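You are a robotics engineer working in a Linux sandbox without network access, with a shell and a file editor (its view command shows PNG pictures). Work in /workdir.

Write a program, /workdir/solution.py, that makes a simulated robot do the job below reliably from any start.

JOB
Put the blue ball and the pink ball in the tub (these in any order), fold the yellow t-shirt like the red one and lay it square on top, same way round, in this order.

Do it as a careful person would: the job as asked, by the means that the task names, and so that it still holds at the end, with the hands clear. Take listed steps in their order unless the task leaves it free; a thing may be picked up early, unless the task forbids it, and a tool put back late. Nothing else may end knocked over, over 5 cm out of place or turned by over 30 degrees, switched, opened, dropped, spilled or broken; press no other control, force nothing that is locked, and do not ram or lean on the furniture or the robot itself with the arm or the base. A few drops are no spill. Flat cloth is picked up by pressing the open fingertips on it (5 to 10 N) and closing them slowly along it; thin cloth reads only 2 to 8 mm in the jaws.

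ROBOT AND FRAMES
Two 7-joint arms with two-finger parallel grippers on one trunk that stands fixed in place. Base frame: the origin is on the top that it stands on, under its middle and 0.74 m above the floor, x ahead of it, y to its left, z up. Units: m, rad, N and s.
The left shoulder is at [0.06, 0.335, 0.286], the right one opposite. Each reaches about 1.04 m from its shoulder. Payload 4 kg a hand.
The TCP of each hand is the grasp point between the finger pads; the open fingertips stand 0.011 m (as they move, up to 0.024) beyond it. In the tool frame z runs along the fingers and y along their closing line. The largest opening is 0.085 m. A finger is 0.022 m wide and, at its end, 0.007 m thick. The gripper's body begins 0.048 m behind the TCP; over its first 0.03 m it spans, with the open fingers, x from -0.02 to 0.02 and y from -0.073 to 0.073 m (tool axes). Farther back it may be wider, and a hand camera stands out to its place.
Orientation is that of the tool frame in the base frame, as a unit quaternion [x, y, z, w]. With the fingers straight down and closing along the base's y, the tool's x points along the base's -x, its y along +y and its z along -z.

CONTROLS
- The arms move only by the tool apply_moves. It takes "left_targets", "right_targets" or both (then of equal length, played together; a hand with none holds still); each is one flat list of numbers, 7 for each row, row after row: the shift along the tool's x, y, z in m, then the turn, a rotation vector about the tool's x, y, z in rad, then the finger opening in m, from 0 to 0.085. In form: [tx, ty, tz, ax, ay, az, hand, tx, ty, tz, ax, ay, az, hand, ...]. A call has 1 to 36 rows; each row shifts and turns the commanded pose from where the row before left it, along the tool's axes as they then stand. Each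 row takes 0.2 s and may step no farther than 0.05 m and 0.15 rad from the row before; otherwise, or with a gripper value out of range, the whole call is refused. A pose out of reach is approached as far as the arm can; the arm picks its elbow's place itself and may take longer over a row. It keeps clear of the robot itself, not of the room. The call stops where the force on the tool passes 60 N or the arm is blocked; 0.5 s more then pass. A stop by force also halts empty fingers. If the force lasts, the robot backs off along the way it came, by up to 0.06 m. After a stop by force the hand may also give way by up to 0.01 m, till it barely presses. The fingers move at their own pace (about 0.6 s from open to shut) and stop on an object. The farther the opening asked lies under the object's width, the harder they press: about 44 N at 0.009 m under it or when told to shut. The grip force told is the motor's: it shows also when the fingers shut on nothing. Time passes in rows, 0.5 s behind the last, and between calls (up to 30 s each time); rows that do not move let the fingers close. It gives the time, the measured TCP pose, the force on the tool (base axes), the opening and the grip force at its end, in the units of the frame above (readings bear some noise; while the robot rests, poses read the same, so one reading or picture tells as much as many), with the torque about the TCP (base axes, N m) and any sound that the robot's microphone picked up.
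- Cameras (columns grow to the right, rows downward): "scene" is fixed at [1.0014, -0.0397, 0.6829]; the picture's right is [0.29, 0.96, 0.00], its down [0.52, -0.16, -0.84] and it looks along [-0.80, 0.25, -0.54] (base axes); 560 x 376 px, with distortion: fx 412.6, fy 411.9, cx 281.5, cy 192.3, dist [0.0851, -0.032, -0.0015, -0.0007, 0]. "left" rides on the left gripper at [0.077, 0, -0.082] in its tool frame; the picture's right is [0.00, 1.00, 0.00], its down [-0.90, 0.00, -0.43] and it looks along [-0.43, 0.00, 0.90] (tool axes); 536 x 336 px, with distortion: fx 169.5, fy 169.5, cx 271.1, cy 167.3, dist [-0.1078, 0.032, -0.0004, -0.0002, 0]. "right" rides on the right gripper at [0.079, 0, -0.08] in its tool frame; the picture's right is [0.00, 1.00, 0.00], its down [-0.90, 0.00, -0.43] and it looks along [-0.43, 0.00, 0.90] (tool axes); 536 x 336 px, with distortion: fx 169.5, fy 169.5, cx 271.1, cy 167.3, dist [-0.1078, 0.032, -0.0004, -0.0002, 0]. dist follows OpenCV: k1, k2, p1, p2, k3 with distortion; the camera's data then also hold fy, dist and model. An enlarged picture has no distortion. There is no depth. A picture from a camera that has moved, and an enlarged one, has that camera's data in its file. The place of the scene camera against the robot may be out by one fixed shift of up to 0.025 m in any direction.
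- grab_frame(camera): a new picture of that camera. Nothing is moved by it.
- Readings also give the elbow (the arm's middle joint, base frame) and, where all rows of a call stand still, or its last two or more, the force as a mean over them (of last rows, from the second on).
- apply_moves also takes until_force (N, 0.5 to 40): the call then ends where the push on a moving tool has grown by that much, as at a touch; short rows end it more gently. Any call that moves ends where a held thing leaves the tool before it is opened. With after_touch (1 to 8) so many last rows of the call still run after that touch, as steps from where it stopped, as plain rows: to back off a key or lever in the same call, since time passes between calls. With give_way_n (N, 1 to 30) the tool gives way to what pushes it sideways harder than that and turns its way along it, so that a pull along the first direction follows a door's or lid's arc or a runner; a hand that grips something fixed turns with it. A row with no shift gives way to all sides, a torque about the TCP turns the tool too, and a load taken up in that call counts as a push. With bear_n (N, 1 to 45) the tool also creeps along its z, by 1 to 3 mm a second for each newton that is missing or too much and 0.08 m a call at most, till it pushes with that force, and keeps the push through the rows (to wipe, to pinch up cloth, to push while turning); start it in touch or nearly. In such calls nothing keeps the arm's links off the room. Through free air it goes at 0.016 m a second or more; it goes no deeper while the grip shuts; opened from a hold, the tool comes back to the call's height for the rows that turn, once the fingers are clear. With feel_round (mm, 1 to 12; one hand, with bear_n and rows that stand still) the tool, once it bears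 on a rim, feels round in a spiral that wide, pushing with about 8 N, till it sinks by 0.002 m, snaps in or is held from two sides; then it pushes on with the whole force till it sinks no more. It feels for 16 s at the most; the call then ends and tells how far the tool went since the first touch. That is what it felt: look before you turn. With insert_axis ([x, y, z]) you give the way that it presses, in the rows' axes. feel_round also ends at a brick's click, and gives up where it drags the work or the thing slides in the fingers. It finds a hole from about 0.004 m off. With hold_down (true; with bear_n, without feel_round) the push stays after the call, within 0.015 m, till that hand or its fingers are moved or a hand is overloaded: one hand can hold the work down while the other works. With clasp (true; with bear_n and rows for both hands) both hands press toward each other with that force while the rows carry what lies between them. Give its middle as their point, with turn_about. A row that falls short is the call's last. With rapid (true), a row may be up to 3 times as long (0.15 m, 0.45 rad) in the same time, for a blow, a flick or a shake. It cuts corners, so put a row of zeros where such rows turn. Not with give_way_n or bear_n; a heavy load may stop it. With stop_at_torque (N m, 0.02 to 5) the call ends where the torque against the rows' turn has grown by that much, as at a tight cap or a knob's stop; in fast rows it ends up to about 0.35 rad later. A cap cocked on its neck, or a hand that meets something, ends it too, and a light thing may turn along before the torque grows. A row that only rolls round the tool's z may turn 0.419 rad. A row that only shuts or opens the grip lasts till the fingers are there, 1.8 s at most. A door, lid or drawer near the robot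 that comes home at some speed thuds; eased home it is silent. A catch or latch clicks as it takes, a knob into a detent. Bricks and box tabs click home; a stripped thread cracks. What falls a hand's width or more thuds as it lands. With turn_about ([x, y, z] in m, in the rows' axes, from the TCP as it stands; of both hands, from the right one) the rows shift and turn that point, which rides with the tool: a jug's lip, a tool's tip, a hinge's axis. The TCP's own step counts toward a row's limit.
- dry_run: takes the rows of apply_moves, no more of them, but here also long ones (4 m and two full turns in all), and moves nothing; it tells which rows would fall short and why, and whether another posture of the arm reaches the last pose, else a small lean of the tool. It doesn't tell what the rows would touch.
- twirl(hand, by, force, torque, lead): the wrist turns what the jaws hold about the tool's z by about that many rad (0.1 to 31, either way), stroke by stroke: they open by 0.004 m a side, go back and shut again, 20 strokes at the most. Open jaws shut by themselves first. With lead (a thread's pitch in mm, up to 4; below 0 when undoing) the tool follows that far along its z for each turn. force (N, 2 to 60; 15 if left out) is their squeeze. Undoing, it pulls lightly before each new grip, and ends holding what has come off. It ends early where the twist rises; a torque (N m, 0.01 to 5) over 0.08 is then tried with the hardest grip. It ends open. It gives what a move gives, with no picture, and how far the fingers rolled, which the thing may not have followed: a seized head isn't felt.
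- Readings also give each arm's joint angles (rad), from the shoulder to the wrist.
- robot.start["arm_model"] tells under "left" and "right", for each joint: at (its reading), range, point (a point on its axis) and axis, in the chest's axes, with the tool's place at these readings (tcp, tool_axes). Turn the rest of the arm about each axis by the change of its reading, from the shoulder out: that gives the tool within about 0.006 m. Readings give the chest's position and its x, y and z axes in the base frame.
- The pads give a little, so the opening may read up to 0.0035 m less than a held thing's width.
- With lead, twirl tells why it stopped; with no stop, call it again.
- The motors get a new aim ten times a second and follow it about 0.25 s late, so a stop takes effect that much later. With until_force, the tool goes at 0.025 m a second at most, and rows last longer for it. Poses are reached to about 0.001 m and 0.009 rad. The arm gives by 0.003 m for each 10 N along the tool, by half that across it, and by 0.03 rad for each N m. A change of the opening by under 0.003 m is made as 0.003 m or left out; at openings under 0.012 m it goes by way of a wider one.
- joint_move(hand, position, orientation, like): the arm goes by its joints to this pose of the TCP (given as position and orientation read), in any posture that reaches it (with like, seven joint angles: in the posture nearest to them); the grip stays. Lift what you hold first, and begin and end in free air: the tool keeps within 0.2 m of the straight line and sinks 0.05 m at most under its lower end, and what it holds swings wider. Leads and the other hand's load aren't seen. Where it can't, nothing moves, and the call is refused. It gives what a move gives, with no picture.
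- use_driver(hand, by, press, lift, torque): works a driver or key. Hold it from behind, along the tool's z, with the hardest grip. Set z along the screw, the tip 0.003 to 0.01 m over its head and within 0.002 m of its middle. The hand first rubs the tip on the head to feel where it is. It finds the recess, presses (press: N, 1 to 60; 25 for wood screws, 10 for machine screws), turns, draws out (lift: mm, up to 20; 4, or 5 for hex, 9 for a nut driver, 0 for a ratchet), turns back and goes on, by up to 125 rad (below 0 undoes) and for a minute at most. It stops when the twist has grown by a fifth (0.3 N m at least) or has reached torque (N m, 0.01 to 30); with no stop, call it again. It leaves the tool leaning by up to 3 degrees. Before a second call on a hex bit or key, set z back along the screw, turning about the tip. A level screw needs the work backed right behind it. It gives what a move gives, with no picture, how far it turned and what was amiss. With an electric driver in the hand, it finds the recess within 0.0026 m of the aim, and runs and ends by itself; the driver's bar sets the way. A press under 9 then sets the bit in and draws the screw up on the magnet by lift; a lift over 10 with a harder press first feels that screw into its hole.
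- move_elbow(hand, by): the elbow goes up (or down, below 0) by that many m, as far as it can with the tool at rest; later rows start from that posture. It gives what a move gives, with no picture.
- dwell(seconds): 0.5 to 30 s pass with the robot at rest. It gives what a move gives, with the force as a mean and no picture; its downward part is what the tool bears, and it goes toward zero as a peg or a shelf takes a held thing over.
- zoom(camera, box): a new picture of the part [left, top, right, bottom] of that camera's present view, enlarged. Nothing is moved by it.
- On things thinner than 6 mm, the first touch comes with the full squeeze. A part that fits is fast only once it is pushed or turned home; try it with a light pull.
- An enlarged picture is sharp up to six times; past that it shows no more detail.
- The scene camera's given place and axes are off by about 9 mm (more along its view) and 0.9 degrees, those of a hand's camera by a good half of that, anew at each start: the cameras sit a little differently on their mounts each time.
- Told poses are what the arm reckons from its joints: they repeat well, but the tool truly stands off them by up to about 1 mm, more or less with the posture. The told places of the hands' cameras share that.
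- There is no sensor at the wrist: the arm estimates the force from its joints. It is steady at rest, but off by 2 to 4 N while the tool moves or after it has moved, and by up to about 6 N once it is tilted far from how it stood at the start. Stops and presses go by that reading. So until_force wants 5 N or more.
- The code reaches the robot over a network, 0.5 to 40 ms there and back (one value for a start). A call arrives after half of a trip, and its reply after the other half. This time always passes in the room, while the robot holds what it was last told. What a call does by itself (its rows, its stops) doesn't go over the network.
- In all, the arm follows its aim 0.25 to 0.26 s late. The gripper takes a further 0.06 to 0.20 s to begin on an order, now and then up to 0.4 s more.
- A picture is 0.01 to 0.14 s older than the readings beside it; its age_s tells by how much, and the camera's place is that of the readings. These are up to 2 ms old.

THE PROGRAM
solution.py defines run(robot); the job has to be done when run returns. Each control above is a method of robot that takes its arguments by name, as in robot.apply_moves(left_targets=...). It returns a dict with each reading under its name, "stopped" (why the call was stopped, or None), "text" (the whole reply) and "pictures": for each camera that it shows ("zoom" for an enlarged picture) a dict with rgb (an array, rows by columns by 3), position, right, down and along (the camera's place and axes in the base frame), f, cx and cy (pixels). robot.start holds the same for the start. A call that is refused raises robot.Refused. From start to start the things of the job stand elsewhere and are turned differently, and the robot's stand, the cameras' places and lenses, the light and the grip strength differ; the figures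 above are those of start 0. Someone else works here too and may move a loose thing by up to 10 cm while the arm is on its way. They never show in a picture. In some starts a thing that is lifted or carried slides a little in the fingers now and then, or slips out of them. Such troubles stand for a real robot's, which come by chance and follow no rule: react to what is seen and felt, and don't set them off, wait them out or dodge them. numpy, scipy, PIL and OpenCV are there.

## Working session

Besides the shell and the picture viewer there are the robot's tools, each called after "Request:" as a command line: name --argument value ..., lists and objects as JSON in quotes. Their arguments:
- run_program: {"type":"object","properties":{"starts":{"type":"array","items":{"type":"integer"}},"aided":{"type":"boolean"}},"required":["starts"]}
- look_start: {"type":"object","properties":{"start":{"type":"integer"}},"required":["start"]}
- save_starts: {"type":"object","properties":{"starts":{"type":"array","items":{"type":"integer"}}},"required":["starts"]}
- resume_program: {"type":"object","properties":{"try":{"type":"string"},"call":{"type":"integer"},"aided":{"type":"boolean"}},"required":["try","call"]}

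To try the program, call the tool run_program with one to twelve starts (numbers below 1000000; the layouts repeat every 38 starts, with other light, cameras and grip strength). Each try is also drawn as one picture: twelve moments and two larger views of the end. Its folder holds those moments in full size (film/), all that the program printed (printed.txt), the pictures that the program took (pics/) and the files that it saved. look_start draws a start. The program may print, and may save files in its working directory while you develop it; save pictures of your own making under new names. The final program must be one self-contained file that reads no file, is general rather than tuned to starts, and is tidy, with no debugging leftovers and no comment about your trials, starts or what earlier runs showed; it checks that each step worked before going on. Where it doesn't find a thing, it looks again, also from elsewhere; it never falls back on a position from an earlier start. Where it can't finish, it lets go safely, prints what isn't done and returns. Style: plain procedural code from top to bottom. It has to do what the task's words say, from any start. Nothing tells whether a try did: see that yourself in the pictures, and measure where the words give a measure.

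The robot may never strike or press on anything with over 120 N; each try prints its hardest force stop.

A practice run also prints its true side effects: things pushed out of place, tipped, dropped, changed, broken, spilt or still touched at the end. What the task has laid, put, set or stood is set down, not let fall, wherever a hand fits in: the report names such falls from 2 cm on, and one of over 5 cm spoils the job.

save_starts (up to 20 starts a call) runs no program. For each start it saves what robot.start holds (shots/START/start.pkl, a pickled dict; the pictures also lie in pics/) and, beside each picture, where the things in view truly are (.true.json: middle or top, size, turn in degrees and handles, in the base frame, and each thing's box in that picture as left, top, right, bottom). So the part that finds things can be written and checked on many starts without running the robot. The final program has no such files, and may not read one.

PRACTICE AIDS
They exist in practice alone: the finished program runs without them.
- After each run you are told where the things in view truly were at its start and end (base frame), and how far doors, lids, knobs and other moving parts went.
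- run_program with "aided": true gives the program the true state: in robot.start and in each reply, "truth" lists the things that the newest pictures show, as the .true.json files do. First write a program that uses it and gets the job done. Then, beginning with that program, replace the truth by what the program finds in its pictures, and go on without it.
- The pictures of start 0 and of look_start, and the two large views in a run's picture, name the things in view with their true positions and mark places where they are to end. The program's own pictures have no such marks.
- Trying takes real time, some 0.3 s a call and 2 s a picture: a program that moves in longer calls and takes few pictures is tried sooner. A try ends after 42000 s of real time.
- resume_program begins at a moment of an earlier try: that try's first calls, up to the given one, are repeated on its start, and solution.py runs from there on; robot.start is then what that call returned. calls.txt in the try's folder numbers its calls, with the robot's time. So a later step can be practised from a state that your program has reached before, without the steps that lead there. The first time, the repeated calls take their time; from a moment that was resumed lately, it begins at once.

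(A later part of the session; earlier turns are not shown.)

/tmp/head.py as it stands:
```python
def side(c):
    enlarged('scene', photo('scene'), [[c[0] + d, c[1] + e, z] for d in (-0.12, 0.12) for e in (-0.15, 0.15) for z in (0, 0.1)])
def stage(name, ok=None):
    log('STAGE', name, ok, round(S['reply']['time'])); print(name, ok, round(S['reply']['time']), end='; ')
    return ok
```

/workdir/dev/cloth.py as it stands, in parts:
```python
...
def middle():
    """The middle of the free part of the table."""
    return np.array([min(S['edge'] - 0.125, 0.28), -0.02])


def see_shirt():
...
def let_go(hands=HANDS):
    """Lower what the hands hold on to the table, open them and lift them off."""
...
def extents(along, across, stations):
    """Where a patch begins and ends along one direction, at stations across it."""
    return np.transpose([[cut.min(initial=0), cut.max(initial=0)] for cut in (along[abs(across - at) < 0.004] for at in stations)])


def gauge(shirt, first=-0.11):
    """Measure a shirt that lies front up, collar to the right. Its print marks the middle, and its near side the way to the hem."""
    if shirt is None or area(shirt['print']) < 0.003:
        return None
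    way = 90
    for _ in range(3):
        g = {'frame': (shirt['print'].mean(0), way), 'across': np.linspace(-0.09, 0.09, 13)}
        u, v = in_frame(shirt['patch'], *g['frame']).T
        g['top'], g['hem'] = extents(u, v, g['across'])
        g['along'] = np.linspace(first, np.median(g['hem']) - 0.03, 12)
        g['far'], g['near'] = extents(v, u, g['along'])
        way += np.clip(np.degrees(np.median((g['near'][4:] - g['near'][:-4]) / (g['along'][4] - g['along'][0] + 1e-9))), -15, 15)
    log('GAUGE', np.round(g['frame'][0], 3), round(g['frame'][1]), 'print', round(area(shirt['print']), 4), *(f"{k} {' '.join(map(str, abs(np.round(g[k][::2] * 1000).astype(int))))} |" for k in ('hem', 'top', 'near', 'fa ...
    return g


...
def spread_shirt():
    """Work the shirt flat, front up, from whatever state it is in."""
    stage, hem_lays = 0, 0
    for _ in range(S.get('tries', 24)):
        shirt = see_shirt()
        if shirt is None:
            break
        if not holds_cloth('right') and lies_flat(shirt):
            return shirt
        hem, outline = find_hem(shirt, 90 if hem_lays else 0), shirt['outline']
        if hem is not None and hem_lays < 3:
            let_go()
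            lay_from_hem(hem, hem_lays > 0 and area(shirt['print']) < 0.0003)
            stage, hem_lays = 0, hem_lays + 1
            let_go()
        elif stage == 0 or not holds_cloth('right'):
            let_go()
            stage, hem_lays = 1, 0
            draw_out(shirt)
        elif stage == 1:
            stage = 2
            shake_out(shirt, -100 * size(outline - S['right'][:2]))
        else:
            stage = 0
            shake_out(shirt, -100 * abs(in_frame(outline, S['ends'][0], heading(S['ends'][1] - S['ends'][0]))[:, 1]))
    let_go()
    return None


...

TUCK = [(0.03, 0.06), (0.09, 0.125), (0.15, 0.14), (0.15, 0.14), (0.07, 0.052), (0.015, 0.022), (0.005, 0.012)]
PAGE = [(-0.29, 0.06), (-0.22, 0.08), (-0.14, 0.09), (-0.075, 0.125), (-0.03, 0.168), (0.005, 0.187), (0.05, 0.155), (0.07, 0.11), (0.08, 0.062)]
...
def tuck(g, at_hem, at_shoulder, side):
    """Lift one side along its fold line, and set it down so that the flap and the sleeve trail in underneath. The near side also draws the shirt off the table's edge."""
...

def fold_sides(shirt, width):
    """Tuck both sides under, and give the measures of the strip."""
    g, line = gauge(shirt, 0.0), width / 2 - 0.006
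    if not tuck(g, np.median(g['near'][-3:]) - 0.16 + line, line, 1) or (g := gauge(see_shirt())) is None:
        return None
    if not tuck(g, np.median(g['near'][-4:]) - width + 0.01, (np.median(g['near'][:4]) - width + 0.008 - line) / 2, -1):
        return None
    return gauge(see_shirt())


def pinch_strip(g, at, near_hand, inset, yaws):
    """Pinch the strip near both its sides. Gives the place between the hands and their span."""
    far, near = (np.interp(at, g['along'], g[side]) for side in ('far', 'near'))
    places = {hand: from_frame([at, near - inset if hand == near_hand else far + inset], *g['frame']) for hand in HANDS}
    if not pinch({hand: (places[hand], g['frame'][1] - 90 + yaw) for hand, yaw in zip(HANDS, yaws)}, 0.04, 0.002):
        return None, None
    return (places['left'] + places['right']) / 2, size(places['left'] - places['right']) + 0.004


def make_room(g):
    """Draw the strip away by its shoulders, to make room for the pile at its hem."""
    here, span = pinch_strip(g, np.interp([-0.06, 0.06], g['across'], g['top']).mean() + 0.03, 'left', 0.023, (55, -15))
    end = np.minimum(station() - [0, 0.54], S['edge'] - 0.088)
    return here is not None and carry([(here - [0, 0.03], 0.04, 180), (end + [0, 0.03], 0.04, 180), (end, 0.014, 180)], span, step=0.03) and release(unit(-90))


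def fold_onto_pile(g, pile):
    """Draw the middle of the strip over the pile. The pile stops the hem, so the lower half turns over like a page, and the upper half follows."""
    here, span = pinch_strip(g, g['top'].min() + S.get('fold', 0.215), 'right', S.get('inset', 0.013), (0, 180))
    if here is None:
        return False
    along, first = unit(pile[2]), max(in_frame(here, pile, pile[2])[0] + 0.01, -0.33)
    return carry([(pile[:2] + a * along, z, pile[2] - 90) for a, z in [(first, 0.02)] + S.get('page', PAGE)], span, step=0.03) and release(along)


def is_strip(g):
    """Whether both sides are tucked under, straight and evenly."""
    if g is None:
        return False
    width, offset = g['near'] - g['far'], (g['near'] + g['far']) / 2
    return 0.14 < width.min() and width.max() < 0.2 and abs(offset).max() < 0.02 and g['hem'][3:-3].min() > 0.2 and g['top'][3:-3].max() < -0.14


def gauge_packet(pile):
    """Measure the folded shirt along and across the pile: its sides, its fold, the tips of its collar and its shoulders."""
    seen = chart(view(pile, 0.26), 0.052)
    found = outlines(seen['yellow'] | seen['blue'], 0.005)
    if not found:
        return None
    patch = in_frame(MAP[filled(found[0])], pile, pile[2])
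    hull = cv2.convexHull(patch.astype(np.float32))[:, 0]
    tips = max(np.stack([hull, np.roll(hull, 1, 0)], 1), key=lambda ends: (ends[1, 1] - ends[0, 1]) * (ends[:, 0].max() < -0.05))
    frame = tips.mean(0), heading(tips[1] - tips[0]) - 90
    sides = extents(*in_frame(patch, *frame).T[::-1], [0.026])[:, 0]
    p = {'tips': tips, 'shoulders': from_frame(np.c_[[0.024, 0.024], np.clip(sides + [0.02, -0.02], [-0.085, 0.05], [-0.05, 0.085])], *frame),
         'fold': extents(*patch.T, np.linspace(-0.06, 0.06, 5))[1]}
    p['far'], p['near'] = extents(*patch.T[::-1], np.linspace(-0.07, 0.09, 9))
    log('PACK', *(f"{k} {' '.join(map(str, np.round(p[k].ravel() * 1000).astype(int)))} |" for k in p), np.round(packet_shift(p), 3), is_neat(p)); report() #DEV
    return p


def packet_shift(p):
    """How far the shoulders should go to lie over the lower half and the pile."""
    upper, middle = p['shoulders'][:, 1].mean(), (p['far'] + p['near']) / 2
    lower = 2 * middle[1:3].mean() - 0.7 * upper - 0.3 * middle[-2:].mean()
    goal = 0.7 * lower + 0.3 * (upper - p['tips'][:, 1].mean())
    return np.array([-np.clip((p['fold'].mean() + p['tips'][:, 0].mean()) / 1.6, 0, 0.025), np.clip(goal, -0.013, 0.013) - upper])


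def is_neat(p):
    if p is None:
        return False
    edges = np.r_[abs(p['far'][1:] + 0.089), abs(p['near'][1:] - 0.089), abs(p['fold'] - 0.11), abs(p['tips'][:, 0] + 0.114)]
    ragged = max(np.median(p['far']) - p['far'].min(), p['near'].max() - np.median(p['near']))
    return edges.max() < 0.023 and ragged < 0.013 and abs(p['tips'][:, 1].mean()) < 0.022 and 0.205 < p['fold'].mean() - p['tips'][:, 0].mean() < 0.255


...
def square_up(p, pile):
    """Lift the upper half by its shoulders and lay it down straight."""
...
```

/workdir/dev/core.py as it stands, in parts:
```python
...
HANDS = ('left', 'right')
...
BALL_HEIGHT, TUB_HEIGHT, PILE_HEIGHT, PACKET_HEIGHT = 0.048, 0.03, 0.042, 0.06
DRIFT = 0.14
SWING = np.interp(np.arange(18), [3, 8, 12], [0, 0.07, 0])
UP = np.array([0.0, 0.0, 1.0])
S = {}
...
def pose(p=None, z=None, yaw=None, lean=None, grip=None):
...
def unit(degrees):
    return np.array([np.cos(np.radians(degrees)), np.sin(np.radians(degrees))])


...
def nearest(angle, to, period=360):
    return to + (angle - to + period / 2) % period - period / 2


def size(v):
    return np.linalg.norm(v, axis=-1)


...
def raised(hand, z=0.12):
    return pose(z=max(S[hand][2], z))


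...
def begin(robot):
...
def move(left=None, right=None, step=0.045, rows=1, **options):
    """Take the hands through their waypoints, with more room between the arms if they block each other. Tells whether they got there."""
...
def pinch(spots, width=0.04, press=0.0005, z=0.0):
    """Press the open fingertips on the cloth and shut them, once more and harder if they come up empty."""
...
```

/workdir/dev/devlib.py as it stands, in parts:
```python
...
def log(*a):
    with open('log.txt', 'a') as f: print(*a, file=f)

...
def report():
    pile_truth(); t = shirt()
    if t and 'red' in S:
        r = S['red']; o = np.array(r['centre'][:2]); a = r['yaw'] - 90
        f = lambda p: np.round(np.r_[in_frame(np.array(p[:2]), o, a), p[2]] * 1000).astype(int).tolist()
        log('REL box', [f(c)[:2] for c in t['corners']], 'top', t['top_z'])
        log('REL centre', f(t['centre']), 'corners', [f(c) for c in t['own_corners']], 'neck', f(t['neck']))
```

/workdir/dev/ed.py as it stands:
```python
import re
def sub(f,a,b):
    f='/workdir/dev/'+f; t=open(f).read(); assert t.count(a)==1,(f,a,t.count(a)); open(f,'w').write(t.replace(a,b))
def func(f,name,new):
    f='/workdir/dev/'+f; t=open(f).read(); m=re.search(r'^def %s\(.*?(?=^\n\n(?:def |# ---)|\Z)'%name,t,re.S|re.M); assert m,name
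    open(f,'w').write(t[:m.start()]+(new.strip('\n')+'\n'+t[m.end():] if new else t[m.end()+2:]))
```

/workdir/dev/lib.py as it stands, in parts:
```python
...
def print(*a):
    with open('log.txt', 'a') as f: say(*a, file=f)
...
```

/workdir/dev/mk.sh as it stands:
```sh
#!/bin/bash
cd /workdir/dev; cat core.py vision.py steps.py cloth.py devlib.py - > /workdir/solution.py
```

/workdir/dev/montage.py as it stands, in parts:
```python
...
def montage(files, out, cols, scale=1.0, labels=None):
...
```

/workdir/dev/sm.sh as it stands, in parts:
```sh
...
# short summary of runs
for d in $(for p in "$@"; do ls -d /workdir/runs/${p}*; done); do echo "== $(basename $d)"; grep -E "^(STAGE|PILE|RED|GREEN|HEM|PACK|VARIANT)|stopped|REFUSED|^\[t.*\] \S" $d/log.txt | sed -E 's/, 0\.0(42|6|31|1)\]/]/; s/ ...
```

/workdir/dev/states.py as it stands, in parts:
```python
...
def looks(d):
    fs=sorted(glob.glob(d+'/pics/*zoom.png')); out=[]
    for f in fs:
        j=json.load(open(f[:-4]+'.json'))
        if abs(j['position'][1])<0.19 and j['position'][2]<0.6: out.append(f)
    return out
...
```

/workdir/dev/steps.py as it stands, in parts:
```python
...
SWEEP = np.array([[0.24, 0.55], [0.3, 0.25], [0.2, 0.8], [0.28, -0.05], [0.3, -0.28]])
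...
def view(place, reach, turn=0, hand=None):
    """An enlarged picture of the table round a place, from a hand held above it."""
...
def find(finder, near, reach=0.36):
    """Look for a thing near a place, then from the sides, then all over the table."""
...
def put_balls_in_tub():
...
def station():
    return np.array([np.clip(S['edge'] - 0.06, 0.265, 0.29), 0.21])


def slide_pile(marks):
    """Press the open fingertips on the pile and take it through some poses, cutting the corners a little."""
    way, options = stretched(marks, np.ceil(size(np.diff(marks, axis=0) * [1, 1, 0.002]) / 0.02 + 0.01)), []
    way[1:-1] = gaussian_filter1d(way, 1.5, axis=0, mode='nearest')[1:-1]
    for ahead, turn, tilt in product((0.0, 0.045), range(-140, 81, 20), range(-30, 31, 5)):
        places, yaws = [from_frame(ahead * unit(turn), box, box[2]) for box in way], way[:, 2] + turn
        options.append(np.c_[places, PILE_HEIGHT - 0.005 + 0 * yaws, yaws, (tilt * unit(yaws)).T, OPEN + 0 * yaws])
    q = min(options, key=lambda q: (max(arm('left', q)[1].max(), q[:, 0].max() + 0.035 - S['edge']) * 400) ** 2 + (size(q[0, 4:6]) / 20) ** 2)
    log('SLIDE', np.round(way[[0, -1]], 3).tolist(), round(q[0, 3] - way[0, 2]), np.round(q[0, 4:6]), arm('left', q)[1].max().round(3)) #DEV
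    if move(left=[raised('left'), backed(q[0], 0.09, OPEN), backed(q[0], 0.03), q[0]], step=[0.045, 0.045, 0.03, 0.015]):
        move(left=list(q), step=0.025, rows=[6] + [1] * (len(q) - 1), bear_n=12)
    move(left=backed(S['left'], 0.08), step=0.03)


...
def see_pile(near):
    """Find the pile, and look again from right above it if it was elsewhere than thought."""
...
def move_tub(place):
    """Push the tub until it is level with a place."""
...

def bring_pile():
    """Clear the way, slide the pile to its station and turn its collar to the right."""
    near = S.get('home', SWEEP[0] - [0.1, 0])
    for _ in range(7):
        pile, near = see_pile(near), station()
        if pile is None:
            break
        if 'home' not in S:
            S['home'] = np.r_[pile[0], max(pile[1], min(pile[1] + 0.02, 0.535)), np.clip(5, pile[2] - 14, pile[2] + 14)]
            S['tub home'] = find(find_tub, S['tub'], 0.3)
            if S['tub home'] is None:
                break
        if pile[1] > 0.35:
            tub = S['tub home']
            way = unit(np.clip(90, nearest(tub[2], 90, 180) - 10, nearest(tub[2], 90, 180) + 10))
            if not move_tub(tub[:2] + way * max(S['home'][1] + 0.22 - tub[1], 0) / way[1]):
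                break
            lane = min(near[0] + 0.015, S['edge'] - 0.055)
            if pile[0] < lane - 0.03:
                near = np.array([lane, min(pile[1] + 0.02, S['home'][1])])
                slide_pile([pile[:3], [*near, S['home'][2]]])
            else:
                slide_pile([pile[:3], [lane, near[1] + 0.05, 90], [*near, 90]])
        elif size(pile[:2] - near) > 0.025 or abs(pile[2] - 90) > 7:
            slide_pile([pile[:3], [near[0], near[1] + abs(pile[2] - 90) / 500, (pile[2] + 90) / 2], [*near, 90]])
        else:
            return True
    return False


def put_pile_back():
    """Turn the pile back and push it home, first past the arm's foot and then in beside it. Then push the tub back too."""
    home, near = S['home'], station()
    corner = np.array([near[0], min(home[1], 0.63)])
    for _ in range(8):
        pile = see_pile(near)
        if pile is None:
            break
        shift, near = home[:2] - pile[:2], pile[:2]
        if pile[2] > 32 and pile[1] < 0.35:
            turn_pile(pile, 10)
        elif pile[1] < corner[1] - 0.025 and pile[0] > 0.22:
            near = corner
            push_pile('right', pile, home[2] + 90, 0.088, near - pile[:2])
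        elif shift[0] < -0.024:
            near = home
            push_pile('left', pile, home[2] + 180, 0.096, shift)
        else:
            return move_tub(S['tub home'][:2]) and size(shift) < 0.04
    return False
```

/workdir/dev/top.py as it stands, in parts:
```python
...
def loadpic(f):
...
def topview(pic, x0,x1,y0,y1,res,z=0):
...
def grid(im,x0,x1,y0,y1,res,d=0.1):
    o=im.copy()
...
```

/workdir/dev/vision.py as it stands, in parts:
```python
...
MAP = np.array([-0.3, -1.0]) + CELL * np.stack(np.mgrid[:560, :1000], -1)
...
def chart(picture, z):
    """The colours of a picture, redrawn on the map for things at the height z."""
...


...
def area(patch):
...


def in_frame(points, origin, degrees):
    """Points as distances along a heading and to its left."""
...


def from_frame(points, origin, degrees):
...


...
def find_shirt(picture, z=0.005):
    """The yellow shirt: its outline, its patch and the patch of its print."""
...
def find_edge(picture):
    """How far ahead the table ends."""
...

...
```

View /workdir/view/a.png

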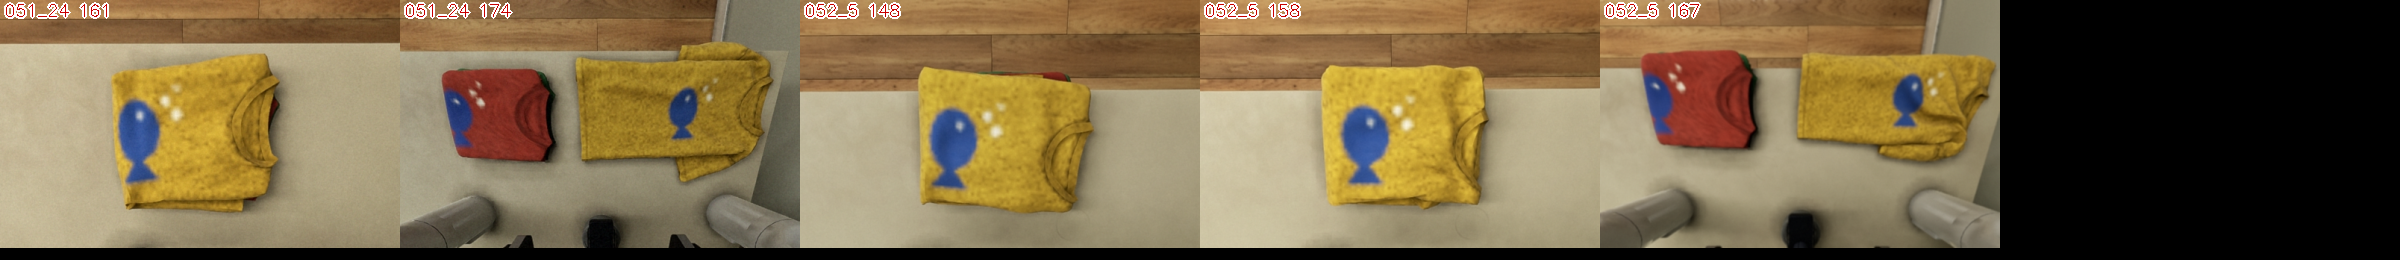

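```bash
cd /workdir; for s in 5 24 29; do echo == $s; grep -E "^GAUGE|^SHIRT" runs/042_start$s/log.txt | sed -E 's/SHIRT.*(neck [^o]*) open.*/\1/' | awk '/GAUGE/{if(!s++)print last; p=1} {last=$0} p' | head -8 | cut -c1-175; done; python3 - <<'E'
import sys,glob,re; sys.path.insert(0,'/workdir/dev')
from states import *
ims=[];L=[]
for r in ('042_start5','042_start24'):
    d=glob.glob('/workdir/runs/%s'%r)[0]; box=(0.03,0.5,-0.4,0.27); res=0.0014
    t=open(d+'/log.txt').read(); n=len(re.findall('^SHIRT',t.split('STAGE spread')[0],re.M))
    for f in looks(d)[n-1:n+2]:
        ims.append(grid(topview(loadpic(f),*box,res,0.006),*box,res)); L.append(r)
montage(ims,'/workdir/view/a.png',3,1,L)
E
```

```text
== 5
neck [0.265, -0.19, 0.002]
GAUGE [ 0.271 -0.006] 90 print 0.0043 hem 232 226 222 220 216 216 222 | top 180 194 190 186 190 200 184 | near 165 163 161 165 165 163 | far 107 107 107 107 107 107 |
GAUGE [ 0.271 -0.006] 90 print 0.0043 hem 232 226 222 220 216 216 222 | top 180 194 190 186 190 200 184 | near 165 163 161 165 165 163 | far 107 107 107 107 107 107 |
neck [0.238, -0.195, 0.002]
GAUGE [ 0.254 -0.011] 90 print 0.0039 hem 231 229 229 227 243 241 231 | top 181 193 197 187 187 195 177 | near 90 82 80 80 80 84 | far 122 124 124 124 122 122 |
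neck [0.247, -0.195, 0.002]
GAUGE [ 0.262 -0.01 ] 89 print 0.0043 hem 211 237 238 236 237 237 234 | top 183 191 194 187 189 202 114 | near 86 85 84 84 85 87 | far 88 85 86 83 82 85 |
neck [0.279, -0.352, 0.002]
== 24
neck [0.288, -0.182, 0.002]
GAUGE [0.29  0.009] 89 print 0.0042 hem 215 214 214 215 215 217 216 | top 181 198 188 189 195 195 186 | near 162 163 165 164 164 163 | far 140 139 141 142 144 143 |
GAUGE [0.29  0.009] 89 print 0.0042 hem 215 214 214 215 215 217 216 | top 181 198 188 189 195 195 186 | near 162 163 165 164 164 163 | far 140 139 141 142 144 143 |
neck [0.28, -0.185, 0.002]
GAUGE [0.287 0.003] 90 print 0.004 hem 237 237 235 233 235 233 233 | top 181 195 189 185 187 197 169 | near 85 83 83 85 83 85 | far 141 141 143 145 147 147 |
neck [0.3, -0.189, 0.002]
GAUGE [ 0.297 -0.001] 91 print 0.0044 hem 244 242 239 235 238 236 235 | top 164 200 188 187 190 192 0 | near 83 84 85 84 85 86 | far 85 86 87 86 87 90 |
neck [0.273, -0.301, 0.002]
== 29
neck [0.29, -0.2, 0.002]
GAUGE [ 0.286 -0.011] 92 print 0.0041 hem 215 216 217 218 219 217 216 | top 181 196 192 191 194 201 184 | near 163 162 163 162 160 162 | far 162 161 162 159 158 157 |
GAUGE [ 0.286 -0.011] 92 print 0.0041 hem 215 216 217 218 219 217 216 | top 181 196 192 191 194 201 184 | near 163 162 163 162 160 162 | far 162 161 162 159 158 157 |
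neck [0.27, -0.2, 0.002]
GAUGE [ 0.262 -0.012] 94 print 0.0039 hem 228 232 230 233 233 227 0 | top 182 195 193 189 189 196 176 | near 85 80 76 76 77 77 | far 200 195 161 159 158 156 |
neck [0.285, -0.199, 0.002]
GAUGE [ 0.273 -0.013] 95 print 0.0043 hem 239 238 236 234 229 233 0 | top 166 194 190 187 191 197 0 | near 78 76 75 77 76 74 | far 87 87 88 90 91 93 |
neck [0.282, -0.349, 0.002]
```

View /workdir/view/a.png

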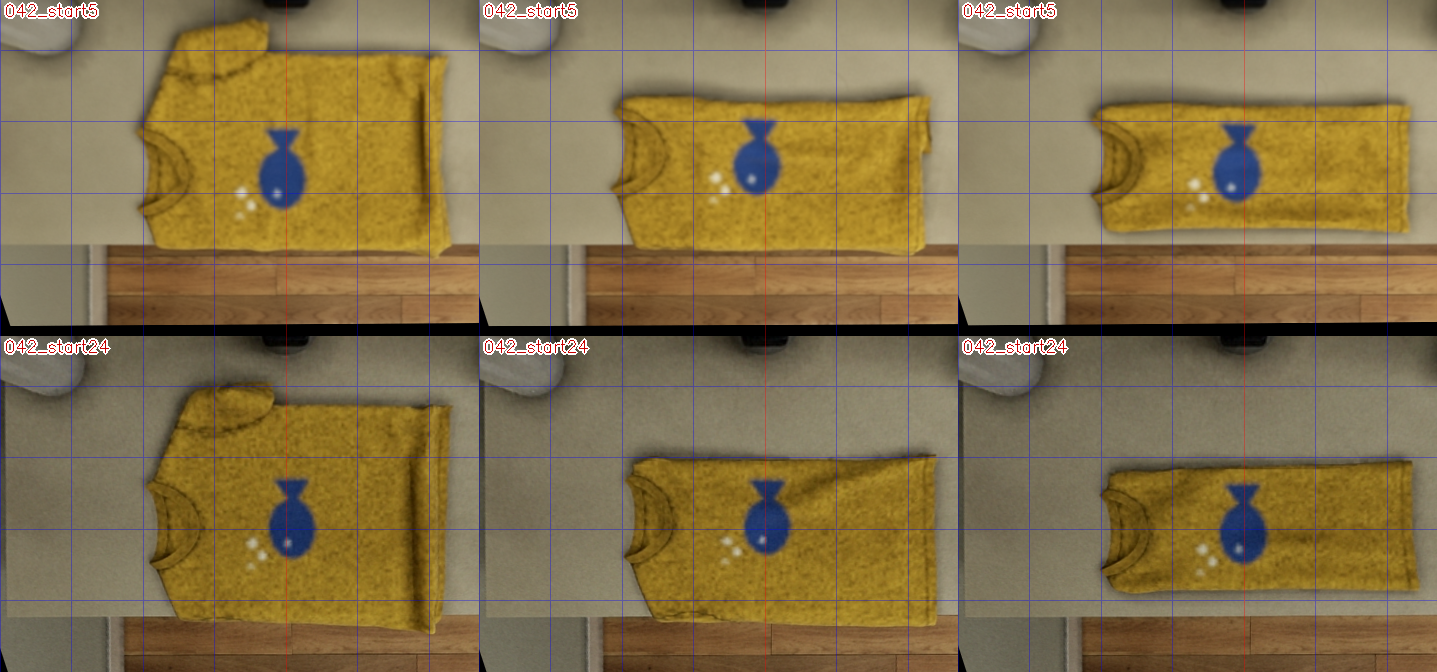

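```bash
cd /workdir/dev; python3 - <<'E'
from ed import *
func('cloth.py','unfold','''
def clear_pile(pile):
    """Draw the shirt off the pile, and slide the pile out of the way of another go."""
    for _ in range(4):
        yellow = MAP[chart(view(pile, 0.26), PILE_HEIGHT + 0.01)['yellow']]
        yellow = yellow[(abs(in_frame(yellow, pile, pile[2])) < [0.09, 0.06]).all(1)]
        if area(yellow) < 0.0005:
            break
        place = yellow[size(yellow - from_frame([-0.06, 0], pile, pile[2])).argmin()]
        if pinch({'right': (place, 0)}, 0.04, 0, PILE_HEIGHT):
            move(right=[pose(z=0.2), pose(middle(), 0.3), pose([middle()[0] - 0.02, -0.27], 0.1)], step=0.035)
        let_go()
    pile = see_pile(pile)
    if pile is not None and pile[5] == PILE_HEIGHT:
        slide_pile([pile[:3], [pile[0], 0.26, pile[2]], [lane(), min(S['home'][1], 0.6), S['home'][2]]])
''')
t=open('cloth.py').read(); import re; t=re.sub(r'PEEL = .*\n','',t); open('cloth.py','w').write(t)
sub('cloth.py','''def gauge(shirt, first''','''def collar_tips(patch):
    """The two tips of the collar of a patch that is given along and across the shirt."""
    hull = cv2.convexHull(patch.astype(np.float32))[:, 0]
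    across = patch[patch[:, 0] < patch[:, 0].min() + 0.035, 1].mean()
    return max(np.stack([hull, np.roll(hull, 1, 0)], 1), key=lambda ends: min(across - ends[0, 1], ends[1, 1] - across))


def gauge(shirt, first''')
sub('cloth.py',"""        g['top'], g['hem'] = extents(u, v, g['across'])
""","""        g['top'], g['hem'] = extents(u, v, g['across'])
        g['neck'] = collar_tips(np.c_[u, v])[:, 1].mean()
""")
sub('cloth.py',"""'print', round(area(shirt['print']), 4),""","""'neck', round(g['neck'] * 1000),""")
sub('cloth.py',"""    hull = cv2.convexHull(patch.astype(np.float32))[:, 0]
    tips = max(np.stack([hull, np.roll(hull, 1, 0)], 1), key=lambda ends: (ends[1, 1] - ends[0, 1]) * (ends[:, 0].max() < -0.05))
""","""    tips = collar_tips(patch)
""")
func('cloth.py','fold_sides','''
def fold_sides(shirt):
    """Tuck both sides under, evenly about the collar. Gives the measures of the strip."""
    g, line = gauge(shirt, 0.0), STRIP_WIDTH / 2 - 0.005
    if not tuck(g, np.median(g['near'][-3:]) - 0.162 + line, np.clip(g['neck'], -0.015, 0.015) + line, 1) or (g := gauge(see_shirt())) is None:
        return None
    if not tuck(g, np.median(g['near'][-4:]) - STRIP_WIDTH + 0.012, np.clip(g['neck'], -0.025, 0.025) - line, -1):
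        return None
    return gauge(see_shirt())
''')
func('cloth.py','is_strip','''
def is_strip(g, slack):
    """Whether both sides are tucked under, straight and evenly about the collar."""
    if g is None:
        return False
    width, centre = g['near'] - g['far'], (g['near'] + g['far']) / 2
    flaws = [0.162 - np.median(width), 0.148 - width.min(), width.max() - 0.202, abs(centre).max() - 0.018, abs(g['neck'] - centre[0]) - 0.014,
             0.205 - g['hem'][3:-3].min(), g['top'][3:-3].max() + 0.15]
    log('STRIP', np.round(flaws, 3).tolist()) #DEV
    return max(flaws) < slack
''')
sub('cloth.py',"TUCK = [","STRIP_WIDTH = 0.178\nTUCK = [")
sub('cloth.py',"def pinch_strip(g, at, near_hand, inset, yaws):","def pinch_strip(g, at, near_hand, inset, yaws, width):")
sub('cloth.py',"in zip(HANDS, yaws)}, 0.04, 0.002)","in zip(HANDS, yaws)}, width, 0.002)")
sub('cloth.py',"+ 0.03, 'left', 0.023, (55, -15))","+ 0.027, 'left', 0.02, (55, -15), 0.03)")
sub('cloth.py',"S.get('inset', 0.013), (0, 180))","0.014, (0, 180), 0.036)")
sub('steps.py','''def slide_pile(marks):''','''def lane():
    return min(station()[0] + 0.015, S['edge'] - 0.055)


def slide_pile(marks):''')
func('steps.py','clear_tub','') if False else None
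func('steps.py','bring_pile','''
def bring_pile():
    """Push the tub out of the way, slide the pile out from beside the arm's foot, and then to its station, turning its collar to the right."""
    near = np.array([lane(), S['home'][1]]) if 'home' in S else SWEEP[0] - [0.1, 0]
    for _ in range(7):
        pile, near = see_pile(near), station()
        if pile is None or pile[5] != PILE_HEIGHT:
            break
        if 'home' not in S:
            S['tub'] = tub = find(find_tub, S['tub'], 0.3)
            if tub is None:
                break
            S['home'], S['tub home'] = np.r_[pile[0], max(pile[1], min(pile[1] + 0.02, 0.535)), np.clip(5, pile[2] - 14, pile[2] + 14)], tub[:2]
            way = unit(np.clip(90, nearest(tub[2], 90, 180) - 10, nearest(tub[2], 90, 180) + 10))
            if not move_tub(tub[:2] + way * max(S['home'][1] + 0.22 - tub[1], 0) / way[1]):
                break
        if pile[1] > 0.35 and pile[0] < lane() - 0.03:
            near = np.array([lane(), min(pile[1] + 0.02, S['home'][1])])
            slide_pile([pile[:3], [*near, S['home'][2]]])
        elif pile[1] > 0.35:
            slide_pile([pile[:3], [lane(), near[1] + 0.05, 90], [*near, 90]])
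        elif size(pile[:2] - near) > 0.025 or abs(pile[2] - 90) > 7:
            slide_pile([pile[:3], [near[0], near[1] + abs(pile[2] - 90) / 500, (pile[2] + 90) / 2], [*near, 90]])
        else:
            return True
    return False
''')
sub('steps.py',"move_tub(S['tub home'][:2])","move_tub(S['tub home'])")
sub('steps.py',"""    home, near = S['home'], station()
    corner = np.array([near[0], min(home[1], 0.63)])""","""    home, near = S['home'], station() if S['pile'] is None else S['pile']
    corner = np.array([station()[0], min(home[1], 0.645)])""")
open('main.py','w').write('''

# ---------------------------------------------------------------- the job

def lay_on_pile(slack):
    """Fold the strip on to the pile at its station and square it up. Tells whether it lies neatly."""
    pile, g = S['pile'], gauge(see_shirt())
    if not is_strip(g, slack + 0.008) or not stage('page', fold_onto_pile(g, pile)):
        return False
    p = gauge_packet(pile)
    for least in (0.006, 0.01):
        if p is None or abs(p['tips'][:, 0] + 0.114).max() > 0.045 or size(packet_shift(p)) < (least if is_neat(p) else 0.004):
            break
        stage('square', square_up(p, pile))
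        let_go()
        p = gauge_packet(pile)
    return is_neat(p)


def fold_shirt():
    """Spread the shirt, tuck its sides under and fold it on to the pile. What turns out badly is done again."""
    for attempt in range(GOES):
        shirt, slack = spread_shirt(), 0.001 * attempt
        if not stage('spread', shirt is not None):
            return False
        g = fold_sides(shirt)
        if stage('strip', is_strip(g, slack)) and stage('room', make_room(g)):
            if not stage('bring', bring_pile()):
                return False
            if stage('neat', lay_on_pile(slack)):
                return True
            let_go()
            if attempt < GOES - 1:
                clear_pile(S['pile'])
        let_go()
    return False


def run(robot):
    begin(robot)
    undone = {'the balls are not both in the tub': True, 'the yellow t-shirt does not lie neatly folded on the pile': True}
    balls, shirt = undone
    undone[balls] = not stage('balls', put_balls_in_tub())
    S['edge'] = find_edge(S['wide']) or find(lambda _: find_edge(S['wide']), SWEEP[1]); stage('edge', S['edge'])
    if not undone[balls] and S['edge']:
        undone[shirt] = not fold_shirt()
        let_go()
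    if 'home' in S:
        undone['the pile and the tub are not both back in their places'] = not stage('back', put_pile_back())
        view(S['home'], 0.26); report(); side(S['home']) #DEV
        undone[balls] = not put_balls_in_tub()
    move(**{hand: raised(hand, 0.25) for hand in HANDS})
    for what in filter(undone.get, undone):
        print('Not done:', what)
''')
sub('core.py',"DRIFT = 0.14\n","DRIFT = 0.14\nGOES = 6\n")
open('devlib.py','a').write('\n'+open('/tmp/head.py').read())
open('mk.sh','w').write('#!/bin/bash\ncd /workdir/dev; cat core.py vision.py steps.py cloth.py main.py devlib.py - > /workdir/solution.py\n')
sub('cloth.py',"S.get('tries', 24)","S.get('tries', 18)")
E
./mk.sh < /dev/null; cd ..; python3 -m pyflakes solution.py 2>/dev/null | head; python3 -c "import solution"; python3 - <<'E'
import sys,glob,re; sys.path.insert(0,'/workdir/dev')
from states import *
import solution as m
m.log=print; m.S['edge']=0.47
for r in ('042_start5','042_start24','042_start29'):
    d=glob.glob('/workdir/runs/%s'%r)[0]; t=open(d+'/log.txt').read(); n=len(re.findall('^SHIRT',t.split('STAGE spread')[0],re.M))
    for i,f in enumerate(looks(d)[n-1:n+3]):
        g=m.gauge(m.find_shirt(loadpic(f)), -0.11 if i else 0)
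        if i>1: m.is_strip(g,0)
E
```

```text
GAUGE [ 0.271 -0.006] 90 neck 2 hem 232 226 222 220 216 216 222 | top 180 194 190 186 190 200 184 | near 165 163 161 165 165 163 | far 107 107 107 107 107 107 |
GAUGE [ 0.254 -0.011] 90 neck 16 hem 231 229 229 227 243 241 231 | top 181 193 197 187 187 195 177 | near 90 82 80 80 80 84 | far 122 124 124 124 122 122 |
GAUGE [ 0.262 -0.01 ] 89 neck 11 hem 211 237 238 236 237 237 234 | top 183 191 194 187 189 202 114 | near 86 85 84 84 85 87 | far 88 85 86 83 82 85 |
STRIP [-0.007, -0.018, -0.028, -0.017, -0.003, -0.031, -0.037]
GAUGE [ 0.291 -0.179] 89 neck 8 hem 239 238 242 239 241 242 0 | top 169 180 182 177 177 190 0 | near 83 82 83 84 81 82 | far 85 86 85 86 87 88 |
STRIP [-0.006, -0.02, -0.028, -0.015, -0.005, -0.033, -0.025]
GAUGE [0.29  0.009] 89 neck -7 hem 215 214 214 215 215 217 216 | top 181 198 188 189 195 195 186 | near 162 163 165 164 164 163 | far 140 139 141 142 146 149 |
GAUGE [0.287 0.003] 90 neck 4 hem 237 237 235 233 235 233 233 | top 181 195 189 185 187 197 169 | near 85 83 83 85 83 85 | far 141 141 143 145 147 147 |
GAUGE [ 0.297 -0.001] 91 neck -4 hem 244 242 239 235 238 236 235 | top 164 200 188 187 190 192 0 | near 83 84 85 84 85 86 | far 85 86 87 86 87 90 |
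STRIP [-0.01, -0.02, -0.022, -0.016, -0.011, -0.03, -0.037]
GAUGE [ 0.298 -0.174] 87 neck -7 hem 241 240 238 236 237 237 236 | top 12 187 179 174 182 185 0 | near 81 84 85 84 83 82 | far 82 85 86 87 92 95 |
STRIP [-0.009, -0.015, -0.023, -0.012, -0.008, -0.031, -0.024]
GAUGE [ 0.286 -0.011] 92 neck -2 hem 215 216 217 218 219 217 216 | top 181 196 192 191 194 201 184 | near 163 162 163 162 160 162 | far 162 161 162 159 158 157 |
GAUGE [ 0.262 -0.012] 94 neck 4 hem 228 232 230 233 233 227 0 | top 182 195 193 189 189 196 176 | near 85 80 76 76 77 77 | far 200 195 161 159 158 156 |
GAUGE [ 0.273 -0.013] 95 neck 1 hem 239 238 236 234 229 233 0 | top 166 194 190 187 191 197 0 | near 78 76 75 77 76 74 | far 87 87 88 90 91 93 |
STRIP [-0.004, -0.015, -0.033, -0.007, -0.009, -0.023, -0.036]
GAUGE [ 0.284 -0.175] 90 neck 4 hem 239 237 235 235 230 236 0 | top 5 183 179 173 178 190 0 | near 75 75 76 76 75 71 | far 83 85 88 90 93 97 |
STRIP [-0.005, -0.01, -0.034, -0.005, -0.006, -0.025, -0.023]
```

Request:
run_program --starts '[0,1,3,4,6,8]' --aided true

```text
start 0: the program ran to its end; ended at 615 s after 233 calls; force stops 0; side effects: none; picture: runs/053_start0/film.png
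truly, at the start (base frame, m): blue ball middle [0.358, 0.517, 0.024], turned 163.0 degrees; tub top [0.361, 0.664, 0.004], turned 86.0 degrees; pink ball middle [0.341, 0.338, 0.024], turned 61.0 degrees; yellow t-shirt middle [0.253, -0.112, 0.029], its own corners (two of the hem, then the upper outer ends) [[0.327, -0.099, 0.002], [0.299, -0.085, 0.001], [0.194, -0.132, 0.001], [0.349, -0.065, 0.002]], the middle of its top edge [0.314, -0.146, 0.036], 23% lying open; tub middle [0.361, 0.664, 0.015], turned 86.0 degrees; folded red t-shirt middle [0.133, 0.515, 0.031], turned 104.0 degrees; folded green t-shirt middle [0.123, 0.502, 0.01], turned 101.0 degrees
truly, at the end (base frame, m): blue ball middle [0.356, 0.678, 0.029], turned -161.0 degrees; tub top [0.362, 0.665, 0.004], turned 86.0 degrees; pink ball middle [0.365, 0.629, 0.028], turned -138.0 degrees; yellow t-shirt middle [0.206, -0.002, 0.011], its own corners (two of the hem, then the upper outer ends) [[0.354, 0.145, 0.005], [0.362, -0.142, 0.013], [0.13, -0.211, 0.005], [0.164, 0.223, 0.021]], the middle of its top edge [0.234, -0.006, 0.006], 53% lying open; folded red t-shirt middle [0.133, 0.515, 0.031], turned 104.0 degrees; folded green t-shirt middle [0.123, 0.502, 0.01], turned 101.0 degrees
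balls True 56; edge 0.422 56; spread True 156; strip False 200; spread False 613; Not done: the yellow t-shirt does not lie neatly folded on the pile

start 1: the program ran to its end; ended at 736 s after 298 calls; force stops 0; side effects: none; picture: runs/053_start1/film.png
truly, at the start (base frame, m): blue ball middle [0.381, 0.568, 0.024], turned 170.0 degrees; tub top [0.317, 0.729, 0.004], turned 67.0 degrees; pink ball middle [0.405, 0.388, 0.024], turned -47.0 degrees; yellow t-shirt middle [0.231, -0.059, 0.029], its own corners (two of the hem, then the upper outer ends) [[0.301, -0.031, 0.002], [0.271, -0.023, 0.001], [0.178, -0.091, 0.001], [0.315, 0.007, 0.002]], the middle of its top edge [0.298, -0.08, 0.036], 22% lying open; tub middle [0.317, 0.729, 0.015], turned 67.0 degrees; folded red t-shirt middle [0.082, 0.63, 0.031], turned 117.0 degrees; folded green t-shirt middle [0.075, 0.625, 0.01], turned 115.0 degrees
truly, at the end (base frame, m): blue ball middle [0.316, 0.72, 0.029], turned -169.0 degrees; tub top [0.315, 0.729, 0.004], turned 67.0 degrees; pink ball middle [0.323, 0.769, 0.029], turned 15.0 degrees; yellow t-shirt middle [0.082, 0.615, 0.055], its own corners (two of the hem, then the upper outer ends) [[0.037, 0.511, 0.043], [0.0, 0.592, 0.048], [0.046, 0.619, 0.053], [0.032, 0.649, 0.065]], the middle of its top edge [-0.023, 0.58, 0.043], 28% lying open; folded red t-shirt middle [0.08, 0.616, 0.031], turned 107.0 degrees; folded green t-shirt middle [0.074, 0.597, 0.01], turned 105.0 degrees
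balls True 47; edge 0.47400000000000003 47; spread True 155; strip False 197; spread True 435; strip True 481; room True 496; bring True 559; page True 589; square True 614; neat True 625; back True 730;

start 3: the program ran to its end; ended at 433 s after 186 calls; force stops 0; side effects: none; picture: runs/053_start3/film.png
truly, at the start (base frame, m): blue ball middle [0.34, 0.367, 0.024], turned -53.0 degrees; tub top [0.353, 0.754, 0.004], turned 86.0 degrees; pink ball middle [0.276, 0.611, 0.024], turned -19.0 degrees; yellow t-shirt middle [0.245, -0.002, 0.029], its own corners (two of the hem, then the upper outer ends) [[0.32, 0.009, 0.002], [0.293, 0.024, 0.001], [0.186, -0.021, 0.001], [0.343, 0.042, 0.002]], the middle of its top edge [0.306, -0.038, 0.036], 22% lying open; folded red t-shirt middle [0.087, 0.664, 0.031], turned 81.0 degrees; tub middle [0.353, 0.754, 0.015], turned 86.0 degrees; folded green t-shirt middle [0.077, 0.668, 0.01], turned 79.0 degrees
truly, at the end (base frame, m): blue ball middle [0.362, 0.794, 0.029], turned -4.0 degrees; tub top [0.351, 0.764, 0.004], turned 86.0 degrees; pink ball middle [0.353, 0.724, 0.029], turned 50.0 degrees; yellow t-shirt middle [0.093, 0.652, 0.055], its own corners (two of the hem, then the upper outer ends) [[0.008, 0.617, 0.047], [0.002, 0.699, 0.045], [0.065, 0.639, 0.046], [0.056, 0.684, 0.054]], the middle of its top edge [-0.015, 0.661, 0.043], 28% lying open; folded red t-shirt middle [0.081, 0.648, 0.031], turned 92.0 degrees; folded green t-shirt middle [0.074, 0.637, 0.01], turned 90.0 degrees
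balls True 49; edge 0.47600000000000003 49; spread True 136; strip True 180; room True 192; bring True 260; page True 298; square True 328; neat True 338; back True 427;

start 4: the program ran to its end; ended at 924 s after 367 calls; force stops 0; side effects: none; picture: runs/053_start4/film.png
truly, at the start (base frame, m): blue ball middle [0.387, 0.309, 0.024], turned 157.0 degrees; tub top [0.373, 0.715, 0.004], turned 96.0 degrees; pink ball middle [0.318, 0.453, 0.024], turned 32.0 degrees; yellow t-shirt middle [0.199, -0.041, 0.029], its own corners (two of the hem, then the upper outer ends) [[0.275, -0.041, 0.002], [0.25, -0.022, 0.001], [0.138, -0.051, 0.001], [0.302, -0.011, 0.002]], the middle of its top edge [0.254, -0.085, 0.036], 23% lying open; tub middle [0.373, 0.715, 0.015], turned 96.0 degrees; folded red t-shirt middle [0.133, 0.681, 0.031], turned 82.0 degrees; folded green t-shirt middle [0.123, 0.685, 0.01], turned 79.0 degrees
truly, at the end (base frame, m): blue ball middle [0.37, 0.752, 0.028], turned -125.0 degrees; tub top [0.375, 0.715, 0.004], turned 97.0 degrees; pink ball middle [0.385, 0.702, 0.029], turned 140.0 degrees; yellow t-shirt middle [0.218, -0.012, 0.007], its own corners (two of the hem, then the upper outer ends) [[0.406, -0.173, 0.002], [0.394, 0.126, 0.005], [0.154, 0.232, 0.018], [0.162, -0.232, 0.013]], the middle of its top edge [0.225, -0.005, 0.008], 67% lying open; folded red t-shirt middle [0.131, 0.668, 0.031], turned 100.0 degrees; folded green t-shirt middle [0.121, 0.656, 0.01], turned 97.0 degrees
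balls True 54; edge 0.47600000000000003 54; spread True 159; strip True 201; room True 213; bring True 278; page True 306; square False 330; square False 363; neat False 374; spread False 816; back True 919; Not done: the yellow t-shirt does not lie neatly folded on the pile

start 6: the program ran to its end; ended at 1301 s after 509 calls; force stops 0; side effects: none; picture: runs/053_start6/film.png
truly, at the start (base frame, m): blue ball middle [0.408, 0.443, 0.024], turned 17.0 degrees; tub top [0.418, 0.65, 0.004], turned -97.0 degrees; pink ball middle [0.287, 0.31, 0.024], turned -44.0 degrees; yellow t-shirt middle [0.257, -0.053, 0.029], its own corners (two of the hem, then the upper outer ends) [[0.324, -0.019, 0.002], [0.293, -0.013, 0.001], [0.206, -0.089, 0.001], [0.335, 0.02, 0.002]], the middle of its top edge [0.325, -0.068, 0.036], 22% lying open; tub middle [0.418, 0.65, 0.015], turned -97.0 degrees; folded red t-shirt middle [0.226, 0.658, 0.031], turned 88.0 degrees; folded green t-shirt middle [0.216, 0.656, 0.01], turned 86.0 degrees
truly, at the end (base frame, m): blue ball middle [0.419, 0.658, 0.029], turned 57.0 degrees; tub top [0.416, 0.648, 0.004], turned -98.0 degrees; pink ball middle [0.404, 0.61, 0.028], turned -31.0 degrees; yellow t-shirt middle [0.215, -0.006, 0.008], its own corners (two of the hem, then the upper outer ends) [[0.359, -0.13, 0.002], [0.353, 0.14, 0.002], [0.139, 0.205, 0.012], [0.142, -0.192, 0.01]], the middle of its top edge [0.247, -0.004, 0.006], 60% lying open; folded red t-shirt middle [0.219, 0.647, 0.031], turned 100.0 degrees; folded green t-shirt middle [0.208, 0.636, 0.01], turned 97.0 degrees
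balls True 54; edge 0.466 54; spread True 160; strip False 202; spread True 593; strip True 634; room True 647; bring True 718; page True 754; square True 792; neat False 803; spread False 1211; back True 1296; Not done: the yellow t-shirt does not lie neatly folded on the pile

start 8: the program ran to its end; ended at 382 s after 165 calls; force stops 0; side effects: none; picture: runs/053_start8/film.png
truly, at the start (base frame, m): blue ball middle [0.395, 0.614, 0.024], turned 82.0 degrees; tub top [0.332, 0.747, 0.004], turned 85.0 degrees; pink ball middle [0.411, 0.338, 0.024], turned -4.0 degrees; yellow t-shirt middle [0.295, -0.08, 0.029], its own corners (two of the hem, then the upper outer ends) [[0.36, -0.042, 0.002], [0.329, -0.038, 0.001], [0.247, -0.12, 0.001], [0.368, -0.002, 0.002]], the middle of its top edge [0.364, -0.091, 0.036], 22% lying open; folded red t-shirt middle [0.196, 0.532, 0.031], turned 83.0 degrees; folded green t-shirt middle [0.186, 0.536, 0.01], turned 80.0 degrees; tub middle [0.332, 0.747, 0.015], turned 85.0 degrees
truly, at the end (base frame, m): blue ball middle [0.331, 0.708, 0.028], turned 6.0 degrees; tub top [0.332, 0.747, 0.004], turned 85.0 degrees; pink ball middle [0.331, 0.781, 0.028], turned 71.0 degrees; yellow t-shirt middle [0.191, 0.54, 0.055], its own corners (two of the hem, then the upper outer ends) [[0.113, 0.487, 0.045], [0.097, 0.567, 0.048], [0.153, 0.551, 0.057], [0.164, 0.542, 0.054]], the middle of its top edge [0.085, 0.527, 0.043], 27% lying open; folded red t-shirt middle [0.187, 0.528, 0.031], turned 94.0 degrees; folded green t-shirt middle [0.177, 0.526, 0.01], turned 90.0 degrees
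balls True 55; edge 0.464 55; spread True 170; strip True 211; room True 225; bring True 271; page True 298; neat True 309; back True 377;
```

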